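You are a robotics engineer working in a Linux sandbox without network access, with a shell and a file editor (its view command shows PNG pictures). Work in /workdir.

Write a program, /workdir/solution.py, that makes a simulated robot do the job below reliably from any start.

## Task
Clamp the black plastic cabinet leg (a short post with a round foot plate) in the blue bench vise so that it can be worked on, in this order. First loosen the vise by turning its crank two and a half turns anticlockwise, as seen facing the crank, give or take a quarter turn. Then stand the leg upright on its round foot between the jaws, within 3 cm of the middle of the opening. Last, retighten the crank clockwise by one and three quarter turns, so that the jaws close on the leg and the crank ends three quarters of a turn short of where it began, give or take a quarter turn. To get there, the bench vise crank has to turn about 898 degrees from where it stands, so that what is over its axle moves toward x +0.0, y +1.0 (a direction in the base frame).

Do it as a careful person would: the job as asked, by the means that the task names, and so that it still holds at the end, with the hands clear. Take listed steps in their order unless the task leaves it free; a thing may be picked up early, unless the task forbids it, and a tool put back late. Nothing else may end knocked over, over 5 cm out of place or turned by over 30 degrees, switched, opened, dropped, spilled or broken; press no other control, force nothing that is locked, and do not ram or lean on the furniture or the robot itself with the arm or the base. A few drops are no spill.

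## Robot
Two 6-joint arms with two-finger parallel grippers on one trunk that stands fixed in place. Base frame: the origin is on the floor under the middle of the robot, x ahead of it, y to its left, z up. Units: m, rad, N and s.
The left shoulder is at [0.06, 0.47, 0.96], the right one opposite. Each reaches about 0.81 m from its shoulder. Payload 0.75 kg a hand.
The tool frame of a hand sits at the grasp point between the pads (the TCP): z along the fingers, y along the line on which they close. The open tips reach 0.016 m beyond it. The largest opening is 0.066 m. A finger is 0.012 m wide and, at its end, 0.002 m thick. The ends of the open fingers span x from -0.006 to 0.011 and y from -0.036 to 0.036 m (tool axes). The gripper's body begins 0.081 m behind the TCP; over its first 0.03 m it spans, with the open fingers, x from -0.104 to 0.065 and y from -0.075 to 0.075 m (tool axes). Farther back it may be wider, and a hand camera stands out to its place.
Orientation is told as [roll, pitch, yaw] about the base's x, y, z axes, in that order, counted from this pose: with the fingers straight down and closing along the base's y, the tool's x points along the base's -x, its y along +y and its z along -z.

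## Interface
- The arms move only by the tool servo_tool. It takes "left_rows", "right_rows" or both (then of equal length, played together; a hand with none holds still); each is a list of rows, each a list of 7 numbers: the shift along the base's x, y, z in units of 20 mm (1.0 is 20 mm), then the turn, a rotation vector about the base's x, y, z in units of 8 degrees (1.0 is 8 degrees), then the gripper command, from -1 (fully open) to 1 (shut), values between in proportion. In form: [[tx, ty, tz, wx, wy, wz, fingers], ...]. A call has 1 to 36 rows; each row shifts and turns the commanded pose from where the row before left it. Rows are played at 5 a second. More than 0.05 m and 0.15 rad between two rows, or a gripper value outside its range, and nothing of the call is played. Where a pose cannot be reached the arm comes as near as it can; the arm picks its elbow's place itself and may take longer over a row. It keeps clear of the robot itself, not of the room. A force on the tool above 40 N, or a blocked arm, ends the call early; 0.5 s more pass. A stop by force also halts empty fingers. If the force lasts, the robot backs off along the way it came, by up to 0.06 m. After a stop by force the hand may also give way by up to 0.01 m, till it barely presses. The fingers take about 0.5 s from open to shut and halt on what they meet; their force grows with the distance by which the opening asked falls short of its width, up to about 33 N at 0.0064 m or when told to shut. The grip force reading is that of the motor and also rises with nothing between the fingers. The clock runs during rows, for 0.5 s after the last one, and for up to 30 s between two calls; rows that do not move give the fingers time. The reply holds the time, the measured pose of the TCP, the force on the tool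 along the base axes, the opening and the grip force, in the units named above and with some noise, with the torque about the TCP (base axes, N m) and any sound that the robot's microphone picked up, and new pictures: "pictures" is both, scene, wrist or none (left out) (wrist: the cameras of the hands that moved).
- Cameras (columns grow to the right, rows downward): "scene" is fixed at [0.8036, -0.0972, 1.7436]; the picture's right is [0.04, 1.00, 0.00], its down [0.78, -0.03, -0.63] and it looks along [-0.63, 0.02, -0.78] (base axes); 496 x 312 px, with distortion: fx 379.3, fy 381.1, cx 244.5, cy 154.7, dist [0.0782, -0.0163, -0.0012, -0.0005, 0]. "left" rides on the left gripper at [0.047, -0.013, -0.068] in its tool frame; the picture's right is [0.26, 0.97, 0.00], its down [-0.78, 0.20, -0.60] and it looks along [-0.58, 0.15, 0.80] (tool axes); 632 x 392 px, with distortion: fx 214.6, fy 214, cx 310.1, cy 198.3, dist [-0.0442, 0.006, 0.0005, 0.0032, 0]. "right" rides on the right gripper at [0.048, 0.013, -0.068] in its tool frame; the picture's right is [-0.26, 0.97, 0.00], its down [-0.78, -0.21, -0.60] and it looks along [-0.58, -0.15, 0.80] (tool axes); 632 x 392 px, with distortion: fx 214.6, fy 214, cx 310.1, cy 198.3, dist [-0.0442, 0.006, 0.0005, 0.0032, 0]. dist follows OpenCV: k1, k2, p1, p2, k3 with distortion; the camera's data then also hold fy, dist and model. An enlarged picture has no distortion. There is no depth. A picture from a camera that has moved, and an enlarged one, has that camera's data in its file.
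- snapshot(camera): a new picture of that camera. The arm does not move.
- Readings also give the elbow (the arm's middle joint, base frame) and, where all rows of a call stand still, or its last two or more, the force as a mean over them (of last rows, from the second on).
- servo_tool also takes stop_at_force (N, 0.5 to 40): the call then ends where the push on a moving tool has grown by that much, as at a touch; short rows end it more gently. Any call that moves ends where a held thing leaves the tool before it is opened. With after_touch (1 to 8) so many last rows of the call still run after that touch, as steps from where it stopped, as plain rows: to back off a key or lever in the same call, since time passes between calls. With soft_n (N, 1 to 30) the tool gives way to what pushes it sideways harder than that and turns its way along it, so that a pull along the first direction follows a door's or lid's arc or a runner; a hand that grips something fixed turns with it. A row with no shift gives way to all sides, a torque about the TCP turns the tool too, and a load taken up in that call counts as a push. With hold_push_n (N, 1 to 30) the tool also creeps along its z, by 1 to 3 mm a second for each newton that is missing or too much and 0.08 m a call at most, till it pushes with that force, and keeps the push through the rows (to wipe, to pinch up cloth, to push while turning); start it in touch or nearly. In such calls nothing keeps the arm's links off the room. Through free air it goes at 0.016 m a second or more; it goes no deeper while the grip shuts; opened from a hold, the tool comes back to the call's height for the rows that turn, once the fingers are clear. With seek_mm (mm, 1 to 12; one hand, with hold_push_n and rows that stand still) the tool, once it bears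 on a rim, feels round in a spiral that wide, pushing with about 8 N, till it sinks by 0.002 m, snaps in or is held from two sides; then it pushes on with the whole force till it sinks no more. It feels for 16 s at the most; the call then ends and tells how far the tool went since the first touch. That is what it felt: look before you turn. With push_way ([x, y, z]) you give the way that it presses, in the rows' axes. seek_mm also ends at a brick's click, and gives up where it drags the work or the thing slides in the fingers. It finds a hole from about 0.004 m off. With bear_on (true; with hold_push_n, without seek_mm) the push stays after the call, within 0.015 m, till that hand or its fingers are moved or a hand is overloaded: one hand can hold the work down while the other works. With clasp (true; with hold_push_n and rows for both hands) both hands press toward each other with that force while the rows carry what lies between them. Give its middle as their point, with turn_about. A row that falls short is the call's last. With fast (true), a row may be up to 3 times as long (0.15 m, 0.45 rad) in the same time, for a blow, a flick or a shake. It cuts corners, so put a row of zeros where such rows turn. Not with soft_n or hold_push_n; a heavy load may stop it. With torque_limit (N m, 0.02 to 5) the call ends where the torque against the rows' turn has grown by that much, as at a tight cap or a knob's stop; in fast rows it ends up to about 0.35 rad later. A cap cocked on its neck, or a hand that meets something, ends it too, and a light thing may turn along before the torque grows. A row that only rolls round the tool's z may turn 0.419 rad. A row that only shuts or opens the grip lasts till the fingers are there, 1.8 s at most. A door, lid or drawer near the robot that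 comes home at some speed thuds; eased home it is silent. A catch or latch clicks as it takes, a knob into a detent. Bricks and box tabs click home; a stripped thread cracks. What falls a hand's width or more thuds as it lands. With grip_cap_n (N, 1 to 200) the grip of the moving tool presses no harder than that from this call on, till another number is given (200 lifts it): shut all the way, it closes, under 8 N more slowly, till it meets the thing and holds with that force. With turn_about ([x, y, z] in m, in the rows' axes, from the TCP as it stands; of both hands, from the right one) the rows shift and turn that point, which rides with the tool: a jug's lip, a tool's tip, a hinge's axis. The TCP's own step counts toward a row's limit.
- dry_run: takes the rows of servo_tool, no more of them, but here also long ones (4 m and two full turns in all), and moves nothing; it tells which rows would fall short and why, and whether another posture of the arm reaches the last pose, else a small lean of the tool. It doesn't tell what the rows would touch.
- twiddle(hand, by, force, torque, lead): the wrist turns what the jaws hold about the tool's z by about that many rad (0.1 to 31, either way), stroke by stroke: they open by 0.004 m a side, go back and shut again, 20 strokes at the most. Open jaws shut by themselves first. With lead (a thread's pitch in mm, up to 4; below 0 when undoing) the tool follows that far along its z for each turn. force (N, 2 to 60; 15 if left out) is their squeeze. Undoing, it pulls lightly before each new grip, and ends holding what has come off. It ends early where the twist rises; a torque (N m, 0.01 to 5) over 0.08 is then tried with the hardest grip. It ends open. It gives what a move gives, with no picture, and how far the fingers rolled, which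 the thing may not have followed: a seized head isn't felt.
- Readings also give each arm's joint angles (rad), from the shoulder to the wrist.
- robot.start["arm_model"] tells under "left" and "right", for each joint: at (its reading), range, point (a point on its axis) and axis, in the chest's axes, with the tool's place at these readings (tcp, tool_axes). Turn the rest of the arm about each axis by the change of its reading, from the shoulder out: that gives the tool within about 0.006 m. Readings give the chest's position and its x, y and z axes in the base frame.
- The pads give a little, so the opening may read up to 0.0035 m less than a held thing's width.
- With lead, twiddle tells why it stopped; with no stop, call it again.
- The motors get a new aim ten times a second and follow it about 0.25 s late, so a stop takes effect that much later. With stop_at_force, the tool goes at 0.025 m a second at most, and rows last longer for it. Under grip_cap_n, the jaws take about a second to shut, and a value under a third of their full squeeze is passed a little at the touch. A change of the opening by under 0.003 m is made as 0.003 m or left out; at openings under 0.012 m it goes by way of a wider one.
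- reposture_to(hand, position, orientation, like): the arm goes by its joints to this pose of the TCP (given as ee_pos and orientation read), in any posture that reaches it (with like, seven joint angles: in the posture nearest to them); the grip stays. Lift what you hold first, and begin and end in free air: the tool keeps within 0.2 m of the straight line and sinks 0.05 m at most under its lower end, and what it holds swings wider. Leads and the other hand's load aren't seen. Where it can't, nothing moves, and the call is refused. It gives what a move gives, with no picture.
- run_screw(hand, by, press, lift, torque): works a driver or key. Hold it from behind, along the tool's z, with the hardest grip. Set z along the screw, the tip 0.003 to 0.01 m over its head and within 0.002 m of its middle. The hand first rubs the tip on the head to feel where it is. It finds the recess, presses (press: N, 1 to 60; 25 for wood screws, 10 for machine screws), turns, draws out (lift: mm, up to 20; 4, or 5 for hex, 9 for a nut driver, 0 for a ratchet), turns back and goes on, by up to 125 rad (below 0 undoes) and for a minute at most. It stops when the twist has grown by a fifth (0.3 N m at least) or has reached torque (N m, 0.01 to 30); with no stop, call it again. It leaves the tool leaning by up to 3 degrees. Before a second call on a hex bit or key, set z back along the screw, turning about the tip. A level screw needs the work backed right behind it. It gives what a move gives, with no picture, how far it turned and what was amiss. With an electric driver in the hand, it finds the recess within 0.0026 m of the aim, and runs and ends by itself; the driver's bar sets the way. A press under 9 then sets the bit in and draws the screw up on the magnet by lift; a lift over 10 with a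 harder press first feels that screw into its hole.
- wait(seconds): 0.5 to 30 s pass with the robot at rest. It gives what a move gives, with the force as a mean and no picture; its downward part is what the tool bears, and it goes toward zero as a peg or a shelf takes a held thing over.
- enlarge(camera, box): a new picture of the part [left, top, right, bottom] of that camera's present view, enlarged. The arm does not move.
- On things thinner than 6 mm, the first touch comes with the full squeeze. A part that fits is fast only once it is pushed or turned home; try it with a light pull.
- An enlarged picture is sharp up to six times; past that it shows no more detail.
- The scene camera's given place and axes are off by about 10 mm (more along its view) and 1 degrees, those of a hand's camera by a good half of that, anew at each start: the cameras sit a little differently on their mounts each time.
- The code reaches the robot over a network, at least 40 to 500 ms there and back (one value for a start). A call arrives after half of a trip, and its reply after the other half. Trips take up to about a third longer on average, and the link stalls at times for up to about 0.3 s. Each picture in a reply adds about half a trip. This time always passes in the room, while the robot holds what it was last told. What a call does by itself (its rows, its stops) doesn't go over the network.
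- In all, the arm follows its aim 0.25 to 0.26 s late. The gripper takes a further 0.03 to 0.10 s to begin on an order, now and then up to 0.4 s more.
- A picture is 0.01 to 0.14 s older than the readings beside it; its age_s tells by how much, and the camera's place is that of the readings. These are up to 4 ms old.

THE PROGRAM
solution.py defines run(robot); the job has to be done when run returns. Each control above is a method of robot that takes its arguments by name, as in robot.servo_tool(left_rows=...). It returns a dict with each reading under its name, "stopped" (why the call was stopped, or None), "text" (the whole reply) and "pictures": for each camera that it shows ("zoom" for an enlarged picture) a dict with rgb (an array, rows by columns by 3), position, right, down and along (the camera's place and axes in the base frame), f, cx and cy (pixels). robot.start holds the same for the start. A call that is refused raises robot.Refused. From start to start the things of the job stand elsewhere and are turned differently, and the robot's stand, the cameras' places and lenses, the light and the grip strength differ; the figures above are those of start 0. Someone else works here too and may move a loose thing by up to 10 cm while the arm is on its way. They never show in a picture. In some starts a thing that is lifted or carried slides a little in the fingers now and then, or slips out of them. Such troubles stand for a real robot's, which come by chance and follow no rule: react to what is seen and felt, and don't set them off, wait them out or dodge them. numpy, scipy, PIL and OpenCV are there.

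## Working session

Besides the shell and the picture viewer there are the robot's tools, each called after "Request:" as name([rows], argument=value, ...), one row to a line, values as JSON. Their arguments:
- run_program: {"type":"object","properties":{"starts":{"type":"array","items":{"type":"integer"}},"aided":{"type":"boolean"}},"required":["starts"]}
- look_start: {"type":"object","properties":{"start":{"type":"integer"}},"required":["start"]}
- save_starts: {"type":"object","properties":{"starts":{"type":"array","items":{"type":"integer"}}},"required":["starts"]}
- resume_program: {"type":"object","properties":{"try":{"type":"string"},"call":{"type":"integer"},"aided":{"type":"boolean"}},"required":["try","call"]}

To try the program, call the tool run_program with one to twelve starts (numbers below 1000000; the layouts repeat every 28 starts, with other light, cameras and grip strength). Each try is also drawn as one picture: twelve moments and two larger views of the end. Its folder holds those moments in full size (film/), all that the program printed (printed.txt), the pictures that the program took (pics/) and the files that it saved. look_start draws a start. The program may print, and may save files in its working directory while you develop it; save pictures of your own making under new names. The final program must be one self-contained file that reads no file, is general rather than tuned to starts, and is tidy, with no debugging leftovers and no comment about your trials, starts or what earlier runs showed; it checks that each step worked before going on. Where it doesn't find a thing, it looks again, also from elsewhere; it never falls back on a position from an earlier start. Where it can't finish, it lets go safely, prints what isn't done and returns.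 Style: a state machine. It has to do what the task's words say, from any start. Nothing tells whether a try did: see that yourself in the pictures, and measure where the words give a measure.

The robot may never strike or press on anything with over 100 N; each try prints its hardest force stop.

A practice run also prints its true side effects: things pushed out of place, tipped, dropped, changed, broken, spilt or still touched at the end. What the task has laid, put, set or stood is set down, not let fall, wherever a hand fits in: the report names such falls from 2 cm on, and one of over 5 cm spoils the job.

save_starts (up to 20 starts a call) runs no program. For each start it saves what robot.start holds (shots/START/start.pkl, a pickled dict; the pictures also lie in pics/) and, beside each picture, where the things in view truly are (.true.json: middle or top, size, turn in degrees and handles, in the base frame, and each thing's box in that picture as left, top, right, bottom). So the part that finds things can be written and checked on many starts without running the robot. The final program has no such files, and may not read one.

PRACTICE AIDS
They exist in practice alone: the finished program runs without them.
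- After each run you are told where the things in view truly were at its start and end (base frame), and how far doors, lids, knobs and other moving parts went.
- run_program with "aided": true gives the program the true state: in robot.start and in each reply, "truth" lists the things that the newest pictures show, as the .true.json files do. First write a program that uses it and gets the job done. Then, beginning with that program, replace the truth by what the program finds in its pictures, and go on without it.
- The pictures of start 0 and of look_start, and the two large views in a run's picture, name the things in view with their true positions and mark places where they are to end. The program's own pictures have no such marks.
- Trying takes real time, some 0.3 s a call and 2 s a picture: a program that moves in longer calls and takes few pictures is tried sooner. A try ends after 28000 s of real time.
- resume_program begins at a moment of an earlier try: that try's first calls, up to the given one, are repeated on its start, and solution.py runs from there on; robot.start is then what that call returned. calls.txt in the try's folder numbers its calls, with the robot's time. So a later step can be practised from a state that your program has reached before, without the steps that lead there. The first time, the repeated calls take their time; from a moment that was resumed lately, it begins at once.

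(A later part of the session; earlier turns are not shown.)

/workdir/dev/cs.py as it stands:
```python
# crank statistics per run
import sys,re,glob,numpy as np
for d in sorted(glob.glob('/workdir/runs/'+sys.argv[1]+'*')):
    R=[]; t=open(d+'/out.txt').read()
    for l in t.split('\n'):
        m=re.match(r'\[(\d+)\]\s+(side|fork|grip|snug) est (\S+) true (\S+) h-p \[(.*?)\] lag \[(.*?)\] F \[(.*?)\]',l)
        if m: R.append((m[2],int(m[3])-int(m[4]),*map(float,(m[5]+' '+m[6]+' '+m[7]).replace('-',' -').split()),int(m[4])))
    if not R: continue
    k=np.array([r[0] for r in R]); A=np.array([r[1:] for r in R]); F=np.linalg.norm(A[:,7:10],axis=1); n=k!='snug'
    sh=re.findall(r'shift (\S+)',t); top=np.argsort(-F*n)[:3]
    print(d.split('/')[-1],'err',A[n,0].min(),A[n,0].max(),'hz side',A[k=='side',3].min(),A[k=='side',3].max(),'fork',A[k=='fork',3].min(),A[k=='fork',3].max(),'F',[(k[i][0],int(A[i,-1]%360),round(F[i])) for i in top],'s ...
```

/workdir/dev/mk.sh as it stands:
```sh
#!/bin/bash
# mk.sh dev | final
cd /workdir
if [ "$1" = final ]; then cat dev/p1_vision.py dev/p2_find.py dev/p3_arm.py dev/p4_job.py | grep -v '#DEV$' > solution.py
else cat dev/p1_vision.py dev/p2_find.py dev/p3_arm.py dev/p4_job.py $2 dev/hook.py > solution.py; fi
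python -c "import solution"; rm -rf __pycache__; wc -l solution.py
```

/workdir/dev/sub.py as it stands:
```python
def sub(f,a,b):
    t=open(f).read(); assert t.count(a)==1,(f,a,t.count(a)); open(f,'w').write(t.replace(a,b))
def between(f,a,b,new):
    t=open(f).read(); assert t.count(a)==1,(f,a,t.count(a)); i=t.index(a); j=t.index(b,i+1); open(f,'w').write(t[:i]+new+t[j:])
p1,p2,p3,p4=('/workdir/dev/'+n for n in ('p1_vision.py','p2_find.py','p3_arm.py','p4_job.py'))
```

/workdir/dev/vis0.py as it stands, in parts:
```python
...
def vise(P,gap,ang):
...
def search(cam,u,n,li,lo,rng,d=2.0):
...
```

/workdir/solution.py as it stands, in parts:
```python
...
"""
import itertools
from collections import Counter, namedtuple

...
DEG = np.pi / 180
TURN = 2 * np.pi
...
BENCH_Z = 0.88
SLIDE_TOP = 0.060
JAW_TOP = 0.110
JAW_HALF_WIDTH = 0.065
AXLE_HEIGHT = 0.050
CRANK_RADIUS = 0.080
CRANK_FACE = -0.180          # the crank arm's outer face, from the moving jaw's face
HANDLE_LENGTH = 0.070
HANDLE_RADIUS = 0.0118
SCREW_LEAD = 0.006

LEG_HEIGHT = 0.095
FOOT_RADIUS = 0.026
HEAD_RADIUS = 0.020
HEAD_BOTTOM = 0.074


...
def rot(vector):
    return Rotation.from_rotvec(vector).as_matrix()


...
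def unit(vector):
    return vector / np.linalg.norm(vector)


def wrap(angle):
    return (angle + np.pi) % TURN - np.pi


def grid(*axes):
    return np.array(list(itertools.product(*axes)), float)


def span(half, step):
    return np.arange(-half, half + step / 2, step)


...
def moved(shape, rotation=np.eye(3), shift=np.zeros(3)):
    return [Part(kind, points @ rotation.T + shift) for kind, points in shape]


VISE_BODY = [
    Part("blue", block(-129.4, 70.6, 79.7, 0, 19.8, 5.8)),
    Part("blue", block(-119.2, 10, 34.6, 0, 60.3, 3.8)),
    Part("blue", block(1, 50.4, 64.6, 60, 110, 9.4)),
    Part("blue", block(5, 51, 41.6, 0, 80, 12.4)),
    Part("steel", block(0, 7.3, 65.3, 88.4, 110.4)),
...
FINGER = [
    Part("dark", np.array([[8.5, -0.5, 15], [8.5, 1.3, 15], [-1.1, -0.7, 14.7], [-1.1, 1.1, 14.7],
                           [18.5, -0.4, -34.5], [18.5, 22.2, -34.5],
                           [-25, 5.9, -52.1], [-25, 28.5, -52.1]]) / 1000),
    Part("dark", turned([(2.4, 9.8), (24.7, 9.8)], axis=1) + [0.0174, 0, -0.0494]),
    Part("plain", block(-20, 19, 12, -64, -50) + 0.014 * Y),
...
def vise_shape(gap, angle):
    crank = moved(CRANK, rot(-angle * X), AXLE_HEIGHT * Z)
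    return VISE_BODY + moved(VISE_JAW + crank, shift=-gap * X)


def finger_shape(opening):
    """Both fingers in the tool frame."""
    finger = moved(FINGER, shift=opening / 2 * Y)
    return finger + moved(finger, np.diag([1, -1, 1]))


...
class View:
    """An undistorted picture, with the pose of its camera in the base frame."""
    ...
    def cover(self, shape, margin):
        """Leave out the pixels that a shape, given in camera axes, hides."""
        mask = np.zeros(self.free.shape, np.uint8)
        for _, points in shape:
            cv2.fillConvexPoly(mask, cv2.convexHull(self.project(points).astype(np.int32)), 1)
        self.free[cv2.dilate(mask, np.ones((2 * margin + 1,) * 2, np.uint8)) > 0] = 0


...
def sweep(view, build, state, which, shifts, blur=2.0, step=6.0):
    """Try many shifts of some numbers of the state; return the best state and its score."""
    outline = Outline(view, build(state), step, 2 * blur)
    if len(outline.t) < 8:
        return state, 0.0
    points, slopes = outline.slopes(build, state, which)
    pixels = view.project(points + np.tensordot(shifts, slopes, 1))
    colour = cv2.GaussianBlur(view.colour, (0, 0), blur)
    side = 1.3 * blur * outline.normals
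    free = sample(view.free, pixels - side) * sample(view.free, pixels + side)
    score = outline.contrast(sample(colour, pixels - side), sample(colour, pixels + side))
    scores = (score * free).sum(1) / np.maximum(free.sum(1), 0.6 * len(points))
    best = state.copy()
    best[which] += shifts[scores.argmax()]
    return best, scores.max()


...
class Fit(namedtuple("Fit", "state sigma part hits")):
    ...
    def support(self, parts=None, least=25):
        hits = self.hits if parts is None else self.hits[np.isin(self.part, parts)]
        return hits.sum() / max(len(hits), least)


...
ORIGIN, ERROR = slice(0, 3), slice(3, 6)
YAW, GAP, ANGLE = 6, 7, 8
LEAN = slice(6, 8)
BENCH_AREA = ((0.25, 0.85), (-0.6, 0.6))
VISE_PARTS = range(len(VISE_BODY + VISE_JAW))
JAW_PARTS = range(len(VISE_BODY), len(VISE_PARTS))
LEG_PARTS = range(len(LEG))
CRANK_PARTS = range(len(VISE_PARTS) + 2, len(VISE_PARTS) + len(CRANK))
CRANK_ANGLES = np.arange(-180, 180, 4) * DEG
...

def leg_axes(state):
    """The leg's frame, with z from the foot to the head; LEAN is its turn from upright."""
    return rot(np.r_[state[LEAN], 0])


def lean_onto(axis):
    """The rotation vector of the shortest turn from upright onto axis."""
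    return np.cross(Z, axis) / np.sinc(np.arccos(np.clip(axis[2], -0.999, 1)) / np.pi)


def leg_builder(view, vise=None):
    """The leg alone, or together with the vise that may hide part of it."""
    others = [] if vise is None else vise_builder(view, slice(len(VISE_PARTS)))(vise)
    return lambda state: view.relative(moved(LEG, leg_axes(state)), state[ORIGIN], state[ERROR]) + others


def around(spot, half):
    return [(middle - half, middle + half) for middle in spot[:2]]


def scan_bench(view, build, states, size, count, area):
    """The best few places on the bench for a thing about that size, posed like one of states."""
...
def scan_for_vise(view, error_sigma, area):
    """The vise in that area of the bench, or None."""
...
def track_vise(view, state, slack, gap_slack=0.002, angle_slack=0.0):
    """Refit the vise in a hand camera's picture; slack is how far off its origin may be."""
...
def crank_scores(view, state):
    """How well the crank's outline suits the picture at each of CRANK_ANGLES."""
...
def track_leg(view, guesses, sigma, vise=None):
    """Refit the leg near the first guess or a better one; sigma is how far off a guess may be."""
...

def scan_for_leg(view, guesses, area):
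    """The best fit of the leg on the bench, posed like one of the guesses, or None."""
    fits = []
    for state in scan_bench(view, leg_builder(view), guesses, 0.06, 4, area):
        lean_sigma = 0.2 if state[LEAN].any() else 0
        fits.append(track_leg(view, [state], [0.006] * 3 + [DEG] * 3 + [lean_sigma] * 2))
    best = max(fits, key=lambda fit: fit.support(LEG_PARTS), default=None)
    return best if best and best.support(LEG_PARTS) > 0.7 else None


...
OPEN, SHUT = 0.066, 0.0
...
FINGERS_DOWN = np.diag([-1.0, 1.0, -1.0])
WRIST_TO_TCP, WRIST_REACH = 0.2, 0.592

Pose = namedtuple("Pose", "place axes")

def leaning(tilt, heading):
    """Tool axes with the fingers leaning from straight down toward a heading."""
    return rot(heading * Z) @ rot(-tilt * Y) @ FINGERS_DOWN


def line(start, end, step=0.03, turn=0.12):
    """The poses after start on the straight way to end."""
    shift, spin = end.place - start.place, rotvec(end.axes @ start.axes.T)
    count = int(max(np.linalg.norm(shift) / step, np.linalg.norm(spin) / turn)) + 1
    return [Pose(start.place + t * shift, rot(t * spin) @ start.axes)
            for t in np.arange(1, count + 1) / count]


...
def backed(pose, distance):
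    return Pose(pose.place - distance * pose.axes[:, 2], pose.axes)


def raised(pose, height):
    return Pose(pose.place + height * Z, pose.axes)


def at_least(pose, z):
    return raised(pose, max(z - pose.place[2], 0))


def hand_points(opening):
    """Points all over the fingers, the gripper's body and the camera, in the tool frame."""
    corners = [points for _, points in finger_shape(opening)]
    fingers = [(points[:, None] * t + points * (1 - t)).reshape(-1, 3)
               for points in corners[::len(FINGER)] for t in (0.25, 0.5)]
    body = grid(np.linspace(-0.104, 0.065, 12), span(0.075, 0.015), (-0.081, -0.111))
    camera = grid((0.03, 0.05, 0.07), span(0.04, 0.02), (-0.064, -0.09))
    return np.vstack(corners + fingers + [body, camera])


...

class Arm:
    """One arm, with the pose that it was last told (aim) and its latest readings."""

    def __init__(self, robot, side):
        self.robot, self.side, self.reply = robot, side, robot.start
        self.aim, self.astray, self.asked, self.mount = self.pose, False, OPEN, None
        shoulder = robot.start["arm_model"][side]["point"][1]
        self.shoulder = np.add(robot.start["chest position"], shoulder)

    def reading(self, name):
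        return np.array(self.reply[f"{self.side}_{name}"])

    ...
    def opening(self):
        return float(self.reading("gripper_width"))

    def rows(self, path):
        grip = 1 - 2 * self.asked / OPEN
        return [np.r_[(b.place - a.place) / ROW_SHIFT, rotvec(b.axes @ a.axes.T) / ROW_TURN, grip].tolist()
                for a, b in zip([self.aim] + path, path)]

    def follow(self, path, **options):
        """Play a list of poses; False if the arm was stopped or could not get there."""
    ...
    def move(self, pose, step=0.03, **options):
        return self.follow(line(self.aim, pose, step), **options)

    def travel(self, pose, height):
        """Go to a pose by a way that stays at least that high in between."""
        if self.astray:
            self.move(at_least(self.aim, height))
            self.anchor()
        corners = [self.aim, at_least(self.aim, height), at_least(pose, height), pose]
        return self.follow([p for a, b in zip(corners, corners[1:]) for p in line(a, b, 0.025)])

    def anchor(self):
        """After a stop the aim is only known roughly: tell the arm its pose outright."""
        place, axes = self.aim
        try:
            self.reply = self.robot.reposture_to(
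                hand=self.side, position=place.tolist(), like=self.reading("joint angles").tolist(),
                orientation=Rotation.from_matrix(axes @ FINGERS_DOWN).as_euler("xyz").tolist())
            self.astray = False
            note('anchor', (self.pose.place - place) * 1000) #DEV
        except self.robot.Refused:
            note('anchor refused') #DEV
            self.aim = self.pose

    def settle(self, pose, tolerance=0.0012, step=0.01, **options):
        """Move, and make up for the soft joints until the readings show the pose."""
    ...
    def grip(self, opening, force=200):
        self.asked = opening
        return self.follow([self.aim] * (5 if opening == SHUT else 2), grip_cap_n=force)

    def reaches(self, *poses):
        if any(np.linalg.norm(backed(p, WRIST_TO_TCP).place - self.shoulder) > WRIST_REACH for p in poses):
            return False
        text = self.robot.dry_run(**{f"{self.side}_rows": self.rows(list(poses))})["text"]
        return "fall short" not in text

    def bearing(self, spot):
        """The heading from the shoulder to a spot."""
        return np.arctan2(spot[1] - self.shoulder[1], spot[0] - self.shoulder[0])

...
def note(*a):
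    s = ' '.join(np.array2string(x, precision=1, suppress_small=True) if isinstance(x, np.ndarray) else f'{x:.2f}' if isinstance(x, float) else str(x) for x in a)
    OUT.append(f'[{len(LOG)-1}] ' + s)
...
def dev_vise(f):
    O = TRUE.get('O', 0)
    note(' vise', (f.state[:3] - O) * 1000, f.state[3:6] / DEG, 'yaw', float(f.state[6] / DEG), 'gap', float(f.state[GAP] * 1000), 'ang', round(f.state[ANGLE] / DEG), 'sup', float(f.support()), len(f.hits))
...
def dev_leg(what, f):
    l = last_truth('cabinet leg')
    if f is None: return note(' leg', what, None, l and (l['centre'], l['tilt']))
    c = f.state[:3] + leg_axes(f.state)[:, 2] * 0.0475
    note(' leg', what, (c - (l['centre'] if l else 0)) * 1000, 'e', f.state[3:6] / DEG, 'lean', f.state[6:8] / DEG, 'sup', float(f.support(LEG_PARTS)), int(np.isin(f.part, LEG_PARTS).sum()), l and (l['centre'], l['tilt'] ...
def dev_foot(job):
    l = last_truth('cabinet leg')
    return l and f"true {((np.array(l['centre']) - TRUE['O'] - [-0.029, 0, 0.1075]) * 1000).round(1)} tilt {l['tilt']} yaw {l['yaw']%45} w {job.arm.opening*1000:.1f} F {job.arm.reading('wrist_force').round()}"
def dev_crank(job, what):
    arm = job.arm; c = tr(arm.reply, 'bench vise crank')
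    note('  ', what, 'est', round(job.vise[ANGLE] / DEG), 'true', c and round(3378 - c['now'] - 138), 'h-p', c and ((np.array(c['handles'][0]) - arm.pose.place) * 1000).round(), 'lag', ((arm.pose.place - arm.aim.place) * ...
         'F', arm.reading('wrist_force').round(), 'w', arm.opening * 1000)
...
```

```bash
cd /workdir/dev; python - <<'E'
from sub import *
# ---------------- vision
sub(p1,'''LEG_HEIGHT = 0.095
FOOT_RADIUS = 0.026
HEAD_RADIUS = 0.020
HEAD_BOTTOM = 0.074
''','''LEG_HEIGHT = 0.095
FOOT_RADIUS = 0.0245
LYING_LEAN = 94 * DEG        # the foot is wider than the head
''')
sub(p1,'HANDLE_LENGTH = 0.070\n','')
sub(p1,'JAW_HALF_WIDTH = 0.065\n','')
sub(p2,'JAW_PARTS = range(len(VISE_BODY), len(VISE_PARTS))\n','')
between(p2,'def leg_axes(state):','def leg_builder','''def leg_axes(state):
    """The leg's frame, with z from the foot to the head; LEAN is its turn from upright."""
    return rot(np.r_[state[LEAN], 0])


def is_standing(state):
    return np.linalg.norm(state[LEAN]) < 15 * DEG


def turn_onto(start, end):
    """The rotation vector of the shortest turn from one direction onto another."""
    return np.cross(start, end) / np.sinc(np.arccos(np.clip(start @ end, -0.999, 1)) / np.pi)


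''')
between(p2,'def scan_for_leg(','\n\n\n' if False else '    return best if best and best.support(LEG_PARTS) > 0.7 else None','''def scan_for_leg(view, area, level, error, vise=None):
    """The leg, standing or else lying on something at that level, or None."""
    standing = [np.r_[0, 0, level, error, 0, 0]]
    lying = [np.r_[0, 0, level + FOOT_RADIUS, error, LYING_LEAN * np.cos(a), LYING_LEAN * np.sin(a)]
             for a in np.arange(18) * TURN / 18]
    best, needed = None, 0.7
    for guesses, lean_sigma in ((standing, 0), (lying, 0.1)):
        for state in scan_bench(view, leg_builder(view), guesses, 0.06, 4, area):
            fit = track_leg(view, [state], [0.006] * 3 + [DEG] * 3 + [lean_sigma] * 2, vise)
            if fit.support(LEG_PARTS) > needed:
                best, needed = fit, fit.support(LEG_PARTS)
        if needed > 0.87:
            break
        needed += 0.04 * bool(best)
''')
sub(p2,'    return best if best and best.support(LEG_PARTS) > 0.7 else None','    return best')
# ---------------- arm
between(p3,'def hand_points(opening):','class Arm:','''def through(corners, step):
    return [pose for a, b in zip(corners, corners[1:]) for pose in line(a, b, step)]


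def hand_points(opening):
    """Points all over the fingers, the gripper's body and the camera, in the tool frame."""
    corners = [points for _, points in finger_shape(opening)]
    fingers = [(points[:, None] * t + points * (1 - t)).reshape(-1, 3)
               for points in corners[::len(FINGER)] for t in (0.25, 0.5)]
    body = grid(np.linspace(-0.104, 0.065, 12), span(0.075, 0.015), (-0.081, -0.111))
    camera = grid((0.03, 0.05, 0.07), span(0.04, 0.02), (-0.064, -0.09))
    return np.vstack(corners + fingers + [body, camera])


def keeps_off(points, shape, margin):
    """Whether all the points stay about that far from the shape."""
    for _, corners in shape:
        close = points[((points > corners.min(0) - margin) & (points < corners.max(0) + margin)).all(1)]
        if len(close):
            planes = ConvexHull(corners).equations
            if (close @ planes[:, :3].T + planes[:, 3]).max(1).min() < margin:
                return False
    return True


''')
sub(p3,'''        self.aim, self.astray, self.asked, self.mount = self.pose, False, OPEN, None
''','''        self.home = self.aim = self.pose
        self.astray, self.asked, self.mount = False, OPEN, None
''')
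between(p3,'    def travel(self, pose, height):','    def anchor(','''    def route(self, corners):
        return self.follow(through([self.aim] + corners, 0.025))

    def travel(self, pose):
        """Go to a pose by a way that stays above the vise in between."""
        if self.astray:
            self.move(self.lifted(self.aim, SAFE_Z))
            self.anchor()
        return self.route([self.lifted(self.aim, SAFE_Z), at_least(pose, SAFE_Z), pose])

    def lifted(self, pose, z):
        """The pose raised to that height, or as near to it as the arm is long enough for."""
        wrist = backed(pose, WRIST_TO_TCP).place - self.shoulder
        room = np.sqrt(max(WRIST_REACH ** 2 - wrist[:2] @ wrist[:2], 0)) - wrist[2] - 0.001
        return at_least(pose, min(z, pose.place[2] + room))

    def rise(self, z):
        """Go straight up until the readings show that height; the joints lag on the way up."""
        for _ in range(4):
            if self.pose.place[2] > z - 0.005 or not self.move(raised(self.aim, z - self.pose.place[2]), 0.01):
                break
        return self.pose.place[2] > z - 0.015

''')
sub(p3,'''WRIST_TO_TCP, WRIST_REACH = 0.2, 0.592
''','''WRIST_TO_TCP, WRIST_REACH = 0.2, 0.592
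SAFE_Z = 1.08                # the hand travels above the vise and its crank
''')
sub(p3,'''    def reaches(self, *poses):
        if any(np.linalg.norm(backed(p, WRIST_TO_TCP).place - self.shoulder) > WRIST_REACH for p in poses):
            return False
        text = self.robot.dry_run(**{f"{self.side}_rows": self.rows(list(poses))})["text"]
        return "fall short" not in text
''','''    def long_enough(self, poses):
        return all(np.linalg.norm(backed(pose, WRIST_TO_TCP).place - self.shoulder) < WRIST_REACH
                   for pose in poses)

    def reaches(self, *poses):
        if not self.long_enough(poses):
            return False
        try:
            reply = self.robot.dry_run(**{f"{self.side}_rows": self.rows(list(poses))})
        except self.robot.Refused:
            return False
        return "fall short" not in reply["text"]
''')
E
cat > p4_job.py <<'E'


# -------------------------------------------------------------------------------- the job

LOOSE = 898 * DEG            # crank positions, from where the crank began
TIGHT = 270 * DEG
TIGHTEST = 215 * DEG
FORK = 0.031                 # the opening that pushes the handle without gripping it
ROOMY = 0.046                # the opening that moves freely along it
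ROLL = 0.015                 # how far the handle rolls along a pad for each radian
HANDLE_GRIP = 16             # newtons: moderate, since the handle has to turn between the pads
FACET = 45 * DEG             # the turn from one flat of the leg to the next
GRIP_HEIGHT = 0.085          # the middle of the leg's head
LOW_OPEN = 0.052             # the opening that fits round the head of a lying leg
CARRY_Z = 1.10               # a leg in the fingers clears the vise, however it points
STAGE = (-0.05, -0.19, 0)    # a place beside the vise for setting the leg down in between
MOST_VISITS = 20

Grasp = namedtuple("Grasp", "tilt heading roll", defaults=[1])   # roll -1: the hand upside down
Hold = namedtuple("Hold", "foot axis")       # the leg in the tool frame
Goal = namedtuple("Goal", "foot axis like")  # where the leg is to be, and tool axes to keep near


def hold_at(pose, leg):
    axes = rot(leg[ERROR]) @ pose.axes
    return Hold((leg[ORIGIN] - pose.place) @ axes, leg_axes(leg)[:, 2] @ axes)


def carrying_pose(hold, goal, error):
    axes = rot(turn_onto(goal.like @ hold.axis, goal.axis)) @ goal.like
    return Pose(goal.foot - axes @ hold.foot, rot(-error) @ axes)


class GiveUp(Exception):
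    """The job cannot be finished."""


class Job:
    """A state machine: each state is a method that returns the next one, or None at the end.

    calibrate -> find_vise -> read_crank -> loosen -> read_crank -> find_leg -> pick_leg ->
    place_leg -> check_leg -> read_crank -> tighten -> read_crank -> check_leg

    The left arm does the job. A leg that has fallen over or is out of its reach is first set
    beside the vise by stage_leg, with the right arm if need be (change_hands).
    """

    def __init__(self, robot):
        self.robot, self.visits = robot, Counter()
        self.left, self.right = Arm(robot, "left"), Arm(robot, "right")
        self.arm = self.left
        self.vise = self.left_vise = self.leg = self.hold = self.slot_axes = None
        self.first_angle = self.crank_tilt = None
        self.loosened = self.carried = self.placed = self.tightened = False
        self.failed_plans = 0

    def run(self):
        state = self.calibrate
        while state:
            self.visits[state] += 1
            note('STATE', state.__name__) #DEV
            if self.visits[state] > MOST_VISITS:
                raise GiveUp(f"{state.__name__} keeps failing")
            state = state()

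    def undone(self):
        steps = (("loosening the vise", self.loosened), ("standing the leg in it", self.placed),
                 ("retightening it", self.placed and self.tightened))
        return ", ".join(name for name, done in steps if not done) or "the final check"

    def stand_clear(self):
        """Set down whatever is held, and take the hand away."""
        if self.hold:
            self.give_leg_back()
        self.arm.grip(max(self.arm.asked, ROOMY))
        self.arm.travel(self.arm.home)

    # ---- the vise

    def at_vise(self, x, y, z):
        return self.vise[ORIGIN] + rot(self.vise[YAW] * Z) @ [x, y, z]

    def at_slot(self, x, y, z):
        """A point from the middle of the opening, on the slide."""
        return self.at_vise(x - self.vise[GAP] / 2, y, z + SLIDE_TOP)

    def from_slot(self, point):
        return (point - self.at_slot(0, 0, 0)) @ rot(self.vise[YAW] * Z)

    def attitude(self, tilt, heading):
        """The tool axes to ask for so that the fingers truly lean like that."""
        return rot(-self.vise[ERROR]) @ leaning(tilt, heading)

    def watch_vise(self, view, slack, gap_slack=0.001, angle_slack=0.0, least=0.5):
        fit = track_vise(view, self.vise, slack, gap_slack, angle_slack)
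        dev_vise(fit) #DEV
        seen = fit.support(least=100) > least
        if seen:
            self.vise = fit.state
        return seen

    def look_toward(self, spot, distance, heading):
        """A picture with the fingers pointing at a spot from as steeply above as they can."""
        for tilt in np.arange(15, 70, 10) * DEG:
            pose = at_least(backed(Pose(spot, leaning(tilt, heading)), distance), SAFE_Z)
            if self.arm.reaches(pose):
                self.arm.travel(pose)
                break
        return self.arm.look()

    def scene(self):
        return View(self.robot.snapshot(camera="scene")["pictures"]["scene"])

    def calibrate(self):
        if self.arm.calibrate():
            return self.find_vise if self.vise is None else self.find_leg
        place, axes = self.arm.home
        turn = 0.2 * self.visits[self.calibrate] % 1.5
        self.arm.move(Pose(place, rot(-turn * Z) @ axes))
        self.arm.follow([self.arm.aim] * 2, pictures="wrist")
        return self.calibrate

    def find_vise(self):
        for guess in self.vise_guesses():
            spot = guess[ORIGIN] + [-0.04, 0, JAW_TOP]
            view = self.look_toward(spot, 0.17, guess[YAW] - 75 * DEG)
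            fit = scan_for_vise(view, 3 * DEG, around(spot, 0.15))
            if fit:
                angle = 0 if self.vise is None else self.vise[ANGLE]
                self.vise = np.r_[fit.state[:ANGLE], angle]
                if self.watch_vise(view, 0.005, 0.015):
                    return self.read_crank
        raise GiveUp("the vise is nowhere to be seen")

    def vise_guesses(self):
        """Where the vise seems to be; failing that, stretches of the bench to search."""
        for look, sigma in ((self.scene, DEG), (self.arm.look, 3 * DEG)):
            fit = scan_for_vise(look(), sigma, BENCH_AREA)
            if fit:
                yield fit.state
        for y in np.arange(0.5, -0.2, -0.2):
            yield np.r_[np.mean(BENCH_AREA[0]), y, BENCH_Z, np.zeros(6)]

    # ---- the crank

    def watch_crank(self, view, slack):
        return self.watch_vise(view, slack, angle_slack=5 * DEG)

    def read_crank(self):
        """Measure the crank's angle, from more places if need be, and choose the next step."""
        expected = abs(wrap(CRANK_ANGLES - self.vise[ANGLE])) < 45 * DEG
        scores, angle = 0.1 * expected * (self.first_angle is not None), None
        for side in (0, -0.06, 0.06):
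            hub = self.at_vise(CRANK_FACE - self.vise[GAP], side, AXLE_HEIGHT)
            view = self.look_toward(hub - 0.015 * X, 0.145, self.vise[YAW] - 3 * side)
            if not self.watch_vise(view, 0.01, 0.002):
                continue
            scores += crank_scores(view, self.vise)
            angle = CRANK_ANGLES[scores.argmax()]
            rival = scores[abs(wrap(CRANK_ANGLES - angle)) > 25 * DEG].max()
            note('crank', round(angle / DEG), float(scores.max()), float(rival)) #DEV
            if scores.max() > rival + 0.15:
                break
        if angle is None:
            return self.find_vise
        self.vise[ANGLE] += wrap(angle - self.vise[ANGLE])
        self.watch_crank(view, 0.003)
        if self.first_angle is None:
            return self.loosen
        turned = self.vise[ANGLE] - self.first_angle
        if not self.placed:
            self.loosened = abs(turned - LOOSE) < 30 * DEG
            return self.find_leg if self.loosened else self.loosen
        self.tightened = self.tightened and TIGHTEST - 20 * DEG < turned < TIGHT + 45 * DEG
        return self.check_leg if self.tightened else self.tighten

    def loosen(self):
        self.tightened = False
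        if self.take_handle():
            if self.first_angle is None:
                self.first_angle = self.vise[ANGLE]
            self.turn_crank(self.first_angle + LOOSE)
        self.leave_handle()
        return self.read_crank

    def tighten(self):
        if self.take_handle() and self.turn_crank(self.first_angle + TIGHT):
            self.tightened = self.snug_crank()
        self.leave_handle()
        return self.read_crank

    def crank_pose(self, angle, y, z):
        """A pose at y and z from the axle, abreast of the handle when the crank has that angle."""
        x = CRANK_FACE - 0.04 - self.vise[GAP] - SCREW_LEAD * (angle - self.vise[ANGLE]) / TURN
        return Pose(self.at_vise(x, y, z + AXLE_HEIGHT), self.attitude(self.crank_tilt, self.vise[YAW]))

    def handle_pose(self, angle, aside=0.0, up=0.0):
        """The pose that has the handle between the pads. At the bottom of the circle only
        the fingertips reach it, since the robot's deck may lie just below."""
        z = max(CRANK_RADIUS * np.cos(angle) + up, 0.014 - CRANK_RADIUS)
        return self.crank_pose(angle, CRANK_RADIUS * np.sin(angle) + aside, z)

    def from_axle(self):
        """The TCP's y and z from the crank's axle."""
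        return self.from_slot(self.arm.pose.place)[1:] + [0, SLIDE_TOP - AXLE_HEIGHT]

    def reckon_angle(self, angle):
        self.vise[GAP] += SCREW_LEAD * (angle - self.vise[ANGLE]) / TURN
        self.vise[ANGLE] = angle

    def holds_handle(self):
        return 0.012 < self.arm.opening < 0.028

    def take_handle(self):
        """Choose a lean that the arm can keep all round the circle, and grip the handle."""
        arm, circle = self.arm, self.vise[ANGLE] + np.arange(24) * TURN / 24
        for tilt in np.array([35, 42, 28, 35]) * DEG:
            self.crank_tilt = tilt
            if arm.reaches(*[self.handle_pose(angle) for angle in circle]):
                break
        note('crank way', float(self.crank_tilt / DEG)) #DEV
        arm.asked = OPEN
        if not arm.travel(raised(self.handle_pose(self.vise[ANGLE]), 0.04)):
            return False
        self.watch_crank(arm.look(), 0.005)
        return arm.move(self.handle_pose(self.vise[ANGLE]), 0.01) and self.grip_handle(0)

    def turn_crank(self, target):
        """Turn stroke by stroke, with a look after each. Over the top and the bottom the loose
        fingers push the handle, and at the sides they grip it. False if the crank sticks or
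        the handle is lost."""
        idle = 0
        while idle < 3:
            angle = self.vise[ANGLE]
            way, left = np.sign(target - angle), abs(target - angle)
            if left < 6 * DEG:
                return True
            past_level = way * wrap(2 * angle + np.pi) / 2
            regrips = np.array([0, 36, 68] if way * np.sin(angle) > 0 else [0, 47]) * DEG
            ends = regrips[regrips > past_level + 14 * DEG]
            if len(ends) and past_level > -52 * DEG:
                done = self.grip_stroke(way * min(left, ends[0] - past_level))
            else:
                done = self.push_stroke(way * min(left, 48 * DEG, (-40 * DEG - past_level) % np.pi))
            if not done:
                break
            self.arm.grip(ROOMY)
            self.watch_crank(self.arm.look(), 0.004)
            dev_crank(self, 'look') #DEV
            idle = idle + 1 if way * (self.vise[ANGLE] - angle) < 4 * DEG else 0
        return False

    def seat_fingers(self, up=0.0, sag=0.0):
        """Bring the loose fingers level with the handle; sag is how far the hand hangs low."""
        arm, pose = self.arm, self.handle_pose(self.vise[ANGLE], up=up)
        if arm.asked != ROOMY:
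            arm.grip(ROOMY)
        for _ in range(3):
            aim = raised(pose, sag)
            if not arm.follow(line(arm.aim, aim, 0.012) + [aim]):
                return False
            miss = pose.place[2] - arm.pose.place[2]
            if abs(miss) < 0.003:
                break
            sag += miss
        return True

    def push_stroke(self, step):
        arm, angle = self.arm, self.vise[ANGLE]
        side, play = np.sign(step * np.cos(angle)), FORK / 2 - HANDLE_RADIUS
        if arm.asked != ROOMY:
            arm.grip(ROOMY)
        if not (arm.move(self.handle_pose(angle), 0.012) and arm.grip(FORK)):
            return False
        corners = [self.handle_pose(angle + t * step, side * (play + 0.006)) for t in np.linspace(0, 1, 7)]
        done = arm.follow(through([arm.aim] + corners, 0.005))
        angles = angle + step * np.linspace(-0.2, 1.2, 100)
        misses = CRANK_RADIUS * np.sin(angles) + side * play - self.from_axle()[0]
        self.reckon_angle(angles[abs(misses).argmin()])
        dev_crank(self, 'fork') #DEV
        return done

    def grip_handle(self, rise):
        """Take a fresh grip, with room for the handle to roll back between the pads."""
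        return (self.seat_fingers(-0.006 * rise, 0.009 if rise < 0 else 0.0)
                and self.arm.grip(SHUT, HANDLE_GRIP) and self.holds_handle())

    def grip_stroke(self, step):
        """Raise or lower the gripped handle in short moves, each from where the hand has got to."""
        arm, first = self.arm, self.vise[ANGLE]
        way, side = np.sign(step), np.sign(np.sin(first))
        rise = -way * side

        def track(angle):
            """The y and z of a pad on which the handle rolls."""
            return np.array([CRANK_RADIUS * np.sin(angle),
                             CRANK_RADIUS * np.cos(angle) - side * ROLL * (angle - first)]).T

        if not self.grip_handle(rise):
            return False
        dev_crank(self, 'grip') #DEV
        offset, lead = self.from_axle() - track(first), 0.014 if rise > 0 else -0.008
        for _ in range(6):
            angle = self.vise[ANGLE]
            left = way * (first + step - angle)
            if left < 5 * DEG:
                break
            ahead = angle + way * min(left, 15 * DEG)
            y, z = self.from_axle() + track(ahead) - track(angle) + [way * 0.007 * np.cos(ahead), lead]
            z = max(z, 0.007 - CRANK_RADIUS)
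            if not (arm.move(self.crank_pose(ahead, y, z), 0.006) and self.holds_handle()):
                self.reckon_angle((angle + ahead) / 2)
                return False
            lead, angles = np.clip(z - self.from_axle()[1], -0.015, 0.03), ahead + span(25, 0.5) * DEG
            misses = np.linalg.norm(track(angles) + offset - self.from_axle(), axis=1)
            self.reckon_angle(angles[misses.argmin()])
            dev_crank(self, 'side') #DEV
        return True

    def snug_crank(self):
        """Turn on in small steps until the jaws press on the leg and the hand falls behind."""
        arm, angle = self.arm, self.vise[ANGLE]
        if not self.grip_handle(np.sign(np.sin(angle))):
            return False
        free_lag = None
        for angle in np.arange(angle - 16 * DEG, self.first_angle + TIGHTEST, -6 * DEG):
            if not arm.move(self.handle_pose(angle), 0.007):
                break
            dev_crank(self, 'snug') #DEV
            lag = np.linalg.norm(arm.aim.place - arm.pose.place)
            free_lag = free_lag or lag
            if lag > free_lag + 0.006 or np.linalg.norm(arm.reading("wrist_force")) > 30:
                break
        self.reckon_angle(angle + 25 * DEG)
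        return self.holds_handle()

    def leave_handle(self):
        self.arm.grip(ROOMY)
        self.arm.move(at_least(self.arm.aim, SAFE_Z), 0.015)
        self.arm.asked = OPEN

    # ---- finding and taking the leg

    def leg_spots(self):
        """Places worth a close look for the leg, and how far round them to search."""
        fit = scan_for_leg(self.scene(), around(self.at_vise(0, -0.1, 0), 0.3), BENCH_Z, np.zeros(3))
        dev_leg('scene', fit) #DEV
        if fit:
            middle = fit.state[ORIGIN] + LEG_HEIGHT / 2 * leg_axes(fit.state)[:, 2]
            yield np.r_[middle[:2], BENCH_Z], 0.15
        if self.carried:
            yield self.at_slot(0, 0, 0), 0.1
            yield self.at_slot(0, 0, JAW_TOP - SLIDE_TOP), 0.1
        for x, y in ((-0.02, -0.17), (-0.02, -0.35), (-0.02, 0.17), (0.15, -0.2), (0.15, 0.1)):
            yield self.at_vise(x, y, 0), 0.15

    def find_leg(self):
        """Look for the leg, from a different side each time."""
        turn = np.array([0, -25, 25])[self.visits[self.find_leg] % 3 - 1] * DEG
        for spot, half in self.leg_spots():
            view = self.look_toward(spot + 0.05 * Z, 0.2, self.arm.bearing(spot) + turn)
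            self.watch_vise(view, 0.01)
            fit = scan_for_leg(view, around(spot, half), spot[2], self.vise[ERROR], self.vise)
            dev_leg('scan', fit) #DEV
            if fit:
                self.leg = fit.state
                ready = self.arm is self.left and is_standing(self.leg)
                return self.pick_leg if ready else self.stage_leg
        return self.no_way("the leg is nowhere to be seen")

    def no_way(self, reason):
        """Let the other arm try, unless both have tried twice."""
        self.failed_plans += 1
        if self.failed_plans >= 4:
            raise GiveUp(reason)
        return self.change_hands

    def change_hands(self):
        """Each arm has its own errors, and so its own idea of the vise."""
        self.arm.travel(self.arm.home)
        if self.arm is self.left:
            self.arm, self.left_vise = self.right, self.vise
            self.vise = np.r_[self.vise[ORIGIN], np.zeros(3), self.vise[YAW:]]
        else:
            self.arm, self.vise = self.left, self.left_vise
        return self.find_leg if self.arm.mount else self.calibrate

    def hand_is_clear(self, poses, opening):
        """Whether the hand keeps off the vise, and all but its fingers off the bench."""
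        shape = moved(vise_shape(self.vise[GAP], self.vise[ANGLE]), rot(self.vise[YAW] * Z), self.vise[ORIGIN])
        hand = hand_points(opening)
        points = np.array([place + hand @ (rot(self.vise[ERROR]) @ axes).T for place, axes in poses])
        return (points[:, hand[:, 2] < -0.045, 2].min() > BENCH_Z + 0.012
                and keeps_off(points.reshape(-1, 3), shape, 0.008))

    def grasp_pose(self, grasp):
        """The pose that has the leg's head between the pads, as deep as the bench allows."""
        axis, along = leg_axes(self.leg)[:, 2], leaning(grasp.tilt, grasp.heading)[:, 2]
        across = grasp.roll * unit(np.cross(axis, along))
        axes = np.c_[np.cross(across, along), across, along]
        pose = Pose(self.leg[ORIGIN] + GRIP_HEIGHT * axis, rot(-self.leg[ERROR]) @ axes)
        if is_standing(self.leg):
            return pose
        depth = -(finger_shape(LOW_OPEN)[0].points[:4] * np.array([[1, 1, 1], [1, -1, 1]])[:, None] @ axes[2]).min()
        head = FOOT_RADIUS + GRIP_HEIGHT * np.cos(LYING_LEAN)
        return backed(pose, max(depth + 0.001 - head, 0) / np.cos(grasp.tilt))

    def approach_leg(self, grasp, distances):
        """Come nearer picture by picture; False if the leg is no longer there."""
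        lean_sigma = 0 if is_standing(self.leg) else 0.1
        for distance in distances:
            view = self.arm.look()
            self.watch_vise(view, 0.008, 0.0005)
            sigma = [0.008, 0.008, 0.004] + [DEG] * 3 + [lean_sigma] * 2
            fit = track_leg(view, [self.leg], sigma, self.vise)
            dev_leg('near', fit) #DEV
            if max(fit.support(LEG_PARTS), fit.support(LEG_PARTS[-1:], 40) - 0.2) < 0.55:
                return False
            self.leg = fit.state
            if not self.arm.settle(backed(self.grasp_pose(grasp), distance), 0.002):
                return False
        return True

    def take_leg(self):
        """Close the fingers on the leg as last seen, and lift it a little."""
        self.hold, self.carried, self.failed_plans = hold_at(self.arm.pose, self.leg), True, 0
        self.arm.grip(SHUT)
        self.arm.move(raised(self.arm.aim, 0.025), 0.007)

    def holds_leg(self):
        return 0.018 < self.arm.opening < 0.046

    def held_leg(self, swing=0.0):
        """The state of the leg in the fingers, if it has swung that far between the pads."""
        tcp, axes = self.arm.pose
        axes = rot(self.vise[ERROR]) @ axes @ rot(swing * Y)
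        return np.r_[tcp + axes @ self.hold.foot, self.vise[ERROR], turn_onto(Z, axes @ self.hold.axis)[:2]]

    def watch_hold(self, view):
        """See how the leg sits in the fingers now; False if that cannot be made out."""
        if not self.holds_leg():
            return False
        guesses = [self.held_leg(swing) for swing in sorted(span(48, 8) * DEG, key=abs)]
        fit = track_leg(view, guesses, [0.005] * 3 + [0] * 3 + [3 * DEG] * 2, self.vise)
        dev_leg('held', fit) #DEV
        if fit.support(LEG_PARTS) < 0.45:
            return False
        self.hold = hold_at(self.arm.pose, fit.state)
        return True

    # ---- standing the leg in the vise

    def pick_leg(self):
        arm, plan = self.arm, self.plan_pick()
        if not plan:
            return self.stage_leg
        grasp, roomy = plan
        note('grasp', round(grasp.tilt / DEG), round(grasp.heading / DEG), roomy) #DEV
        there = arm.travel(backed(self.grasp_pose(grasp), 0.11)) and self.approach_leg(grasp, (0.045, 0, 0))
        if there and roomy:
            grasp = self.grasp_on_flats(grasp)
            there = arm.settle(self.grasp_pose(grasp), 0.002) and self.approach_leg(grasp, [0])
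        if not there:
            arm.move(backed(arm.aim, 0.05))
            return self.find_leg
        self.take_leg()
        return self.place_leg if self.watch_hold(arm.look()) else self.give_leg_back

    def plan_pick(self):
        """Choose the steepest lean and a heading for taking the leg by its head, if possible
        with room to turn the hand round it."""
        headings = self.arm.bearing(self.leg) + np.array([0, -15, 15, -30, 30, -45, -60]) * DEG
        for turns in ([0, -FACET / 2, FACET / 2], [0]):
            for tilt in np.arange(20, 61, 5) * DEG:
                for heading in headings:
                    poses = [self.grasp_pose(Grasp(tilt, heading + turn)) for turn in turns]
                    way = [backed(poses[0], 0.11), backed(poses[0], 0.05)] + poses
                    way += [raised(pose, 0.025) for pose in poses]
                    if self.hand_is_clear(way, OPEN) and self.arm.reaches(*way):
                        if not self.plan_slot(tilt):
                            break
                        return Grasp(tilt, heading), len(turns) > 1
        return None

    def plan_slot(self, tilt):
        """Choose how the hand will stand the leg in the vise, flats toward the jaws."""
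        for heading in self.vise[YAW] - np.array([90, 45]) * DEG:
            pose = Pose(self.at_slot(0, 0, GRIP_HEIGHT), self.attitude(tilt, heading))
            if self.arm.reaches(raised(pose, 0.085), pose):
                self.slot_axes = leaning(tilt, heading)
                return True
        return False

    def grasp_on_flats(self, grasp):
        """The leg is not quite round, and across its corners it would jam the jaws early.
        Three trial grips tell the heading at which the pads lie on its flats."""
        turns, widths = np.array([0, 1, -1]) * FACET / 3, []
        for turn in turns:
            self.arm.settle(self.grasp_pose(Grasp(grasp.tilt, grasp.heading + turn)), 0.002)
            self.arm.grip(SHUT)
            widths.append(self.arm.opening)
            self.arm.grip(OPEN)
        best = np.angle(-np.exp(1j * turns * TURN / FACET) @ widths) * FACET / TURN
        note('widths', np.array(widths) * 1000, float(best / DEG)) #DEV
        return Grasp(grasp.tilt, grasp.heading + best)

    def over_slide(self, y, height):
        goal = Goal(self.at_slot(0, y, height), Z, self.slot_axes)
        return carrying_pose(self.hold, goal, self.vise[ERROR])

    def lift_over_jaws(self):
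        """Rise above the jaws, drawing back beside the vise if the arm is too stretched for it."""
        arm, top = self.arm, self.over_slide(0.04, 0.072)
        x, y, _ = self.from_slot(arm.pose.place)
        for back in np.arange(0, 0.2, 0.02) * (abs(y) > 0.09):
            aside = np.sign(y) * max(abs(y) - back, min(abs(y), 0.13))
            gate = Pose(np.r_[self.at_slot(x - back, aside, 0)[:2], top.place[2]], arm.aim.axes)
            if arm.reaches(raised(gate, 0.04)):
                break
        risen = arm.move(raised(gate, 0.015), 0.015) and arm.rise(top.place[2])
        note('gate', float(back), (arm.pose.place - gate.place) * 1000, (arm.aim.place - gate.place) * 1000, dev_foot(self)) #DEV
        return risen and self.holds_leg() and arm.move(at_least(top, arm.aim.place[2]), 0.02)

    def place_leg(self):
        """Lower the leg between the jaws, looking at both before each step."""
        arm = self.arm
        if not self.lift_over_jaws():
            return self.give_leg_back
        for y, height in ((0.035, 0.066), (0.025, 0.056), (0.015, 0.034), (0.005, 0.008), (0.003, -0.001)):
            view = arm.look()
            view.cover(leg_builder(view)(self.held_leg()), 3)
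            self.watch_vise(view, 0.005, least=0.4)
            if not (self.watch_hold(arm.view()) and arm.reaches(self.over_slide(y, height))):
                return self.give_leg_back
            note('foot', self.from_slot(self.held_leg()[ORIGIN]) * 1000, self.held_leg()[LEAN] / DEG, dev_foot(self)) #DEV
            arm.settle(self.over_slide(y, height), 0.0012 if height > 0 else 0.003, 0.005)
        note('down', self.from_slot(self.held_leg()[ORIGIN]) * 1000, self.held_leg()[LEAN] / DEG, dev_foot(self)) #DEV
        if not self.holds_leg() or self.from_slot(self.held_leg()[ORIGIN])[2] > 0.012:
            return self.give_leg_back
        arm.grip(OPEN)
        self.hold = None
        arm.move(raised(backed(arm.aim, 0.02), 0.04), 0.012)
        return self.check_leg

    def check_leg(self):
        """Look whether the leg stands upright in the middle of the opening."""
        self.placed = False
        for heading in self.vise[YAW] - np.array([80, 50, 20]) * DEG:
            view = self.look_toward(self.at_slot(0, 0, 0.06), 0.11, heading)
            self.watch_vise(view, 0.008, 0.002)
            guess = np.r_[self.at_slot(0, 0, 0), self.vise[ERROR], 0, 0]
            fit = track_leg(view, [guess], [0.003, 0.01, 0.001] + [0] * 3 + [2 * DEG] * 2, self.vise)
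            dev_leg('check', fit) #DEV
            if (fit.support(LEG_PARTS) > 0.55 and np.linalg.norm(fit.state[LEAN]) < 6 * DEG
                    and np.linalg.norm(self.from_slot(fit.state[ORIGIN])) < 0.025):
                self.placed = True
                break
        return None if self.placed and self.tightened else self.read_crank

    # ---- setting the leg beside the vise

    def bench_way(self, pose):
        """From a pose high above the bench, where the hand has room to turn, along the fingers
        to a pose at the bench, and from there straight up and back again."""
        stage = self.at_vise(*STAGE)
        hub = at_least(backed(Pose(stage, leaning(45 * DEG, self.arm.bearing(stage))), 0.2), CARRY_Z)
        turned, before = Pose(hub.place, pose.axes), backed(pose, 0.09)
        return [hub, turned, self.arm.lifted(before, CARRY_Z), before,
                pose, self.arm.lifted(pose, CARRY_Z), turned, hub]

    def can_visit(self, pose):
        way = self.bench_way(pose)
        return (self.arm.long_enough(way + [raised(pose, 0.04)])
                and self.hand_is_clear(through(way, 0.03), OPEN) and self.arm.reaches(*way))

    def stage_grasps(self):
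        """The grasps that the arm can make, those first that suit standing the leg up."""
        axis, rated = leg_axes(self.leg)[:, 2], []
        for tilt, turn, roll in grid((10, 20, 30, 38, 46, 54, 62), span(90, 22.5), (1, -1)):
            grasp = Grasp(tilt * DEG, self.arm.bearing(self.leg) + turn * DEG, roll)
            pose = self.grasp_pose(grasp)
            shallow = np.linalg.norm(pose.place - self.leg[ORIGIN] - GRIP_HEIGHT * axis)
            slant = np.arccos(-axis @ pose.axes[:, 2])
            if shallow < 0.009 and 25 * DEG < slant < 145 * DEG and self.can_visit(pose):
                rated.append((abs(slant - 50 * DEG) + 2 * abs(pose.axes[2, 1]) + 0.002 * abs(turn), grasp))
        return [grasp for _, grasp in sorted(rated)]

    def upright_goals(self, hold):
        stage = self.at_vise(*STAGE)
        roll = np.eye(3) if hold.axis[0] < 0 else rot(np.pi * Z)
        return [Goal(stage, Z, leaning(45 * DEG, self.arm.bearing(stage) + turn * DEG) @ roll)
                for turn in (0, -25, 25, -50, 50, -75, 75) if hold.axis[2] < -0.3]

    def lying_goal(self, pose, heading):
        """The leg lying as it does now, but with its foot toward that heading."""
        axis = leg_axes(self.leg)[:, 2]
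        turn = rot((heading - np.arctan2(-axis[1], -axis[0])) * Z)
        foot = self.at_vise(*STAGE) - LEG_HEIGHT / 2 * turn @ axis * [1, 1, 0] + FOOT_RADIUS * Z
        return Goal(foot, turn @ axis, turn @ rot(self.leg[ERROR]) @ pose.axes)

    def stage_plans(self):
        """Pairs of a grasp and a goal: the leg upright, or else lying so that it can be stood up."""
        poses = {grasp: self.grasp_pose(grasp) for grasp in self.stage_grasps()}
        note('grasps', len(poses)) #DEV
        for grasp, pose in poses.items():
            for goal in self.upright_goals(hold_at(pose, self.leg)):
                yield grasp, goal
        away = self.left.bearing(self.at_vise(*STAGE))
        for turn in () if is_standing(self.leg) else (-30, 30, -60, 60, -90, 90, -120, 120):
            for grasp, pose in poses.items():
                yield grasp, self.lying_goal(pose, away + turn * DEG)

    def stage_leg(self):
        """Move a leg that cannot go straight into the vise to the bench beside it."""
        arm = self.arm
        for grasp, goal in self.stage_plans():
            hold = hold_at(self.grasp_pose(grasp), self.leg)
            if self.can_visit(carrying_pose(hold, goal, self.vise[ERROR])):
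                break
        else:
            return self.no_way("the leg is out of reach")
        note('stage', arm.side, np.array(grasp[:2]) / DEG, grasp.roll, goal.axis, goal.like[:, 2]) #DEV
        way = self.bench_way(self.grasp_pose(grasp))
        arm.asked = OPEN if is_standing(self.leg) else LOW_OPEN
        if arm.travel(way[0]) and arm.route(way[1:4]) and self.approach_leg(grasp, (0.045, 0, 0)):
            self.take_leg()
            self.put_down(goal)
        else:
            arm.route([backed(arm.aim, 0.04)] + way[2::-1])
        arm.asked = OPEN
        return self.find_leg if arm is self.left else self.change_hands

    def give_leg_back(self):
        """The carry went wrong: stand the leg on the bench if it is still in the fingers."""
        goals = self.upright_goals(self.hold) if self.holds_leg() else []
        reachable = (goal for goal in goals if self.can_visit(carrying_pose(self.hold, goal, self.vise[ERROR])))
        axes = rot(self.vise[ERROR]) @ self.arm.pose.axes
        self.put_down(next(reachable, Goal(self.at_vise(*STAGE), axes @ self.hold.axis, axes)))
        return self.find_leg

    def put_down(self, goal):
        """Carry the leg to a goal, lower it until the bench bears it, and let go."""
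        arm = self.arm
        arm.rise(arm.lifted(arm.pose, CARRY_Z).place[2] - 0.02)
        arm.route(self.bench_way(arm.aim)[6:])
        if self.holds_leg():
            self.watch_hold(arm.look())
            pose = carrying_pose(self.hold, goal, self.vise[ERROR])
            way = self.bench_way(pose)[::-1]
            arm.route(way[1:3] + [raised(pose, 0.035)])
            for _ in range(14):
                before = arm.pose.place[2]
                arm.move(raised(arm.aim, -0.006), 0.003)
                if before < pose.place[2] + 0.02 and arm.pose.place[2] > before - 0.002:
                    break
            note('put', (arm.pose.place - pose.place) * 1000, dev_foot(self)) #DEV
            arm.grip(OPEN if goal.axis[2] > 0.9 else LOW_OPEN)
            arm.route([raised(arm.aim, 0.008)] + way[4:])
        arm.grip(OPEN)
        self.hold = None


def run(robot):
    job = Job(robot)
    try:
        job.run()
        print("Done: the leg is clamped upright in the vise.")
    except (GiveUp, robot.Refused) as reason:
        print(f"Not done: {job.undone()} ({reason}).")
    with contextlib.suppress(robot.Refused):
        job.stand_clear()
E
python - <<'E'
from sub import *
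sub(p1,'import itertools\n','import contextlib\nimport itertools\n')
sub('cs.py',"(side|fork|grip|snug)","(side|fork|grip|snug|look)")
sub('cs.py',",'shift',sh[:1],sh[-1:]",",'look',A[k=='look',0].min(),A[k=='look',0].max()")
E
cd ..; dev/mk.sh dev; python -m pyflakes solution.py 2>&1 | head
```

```text
1405 solution.py
python3.13: No module named pyflakes
```

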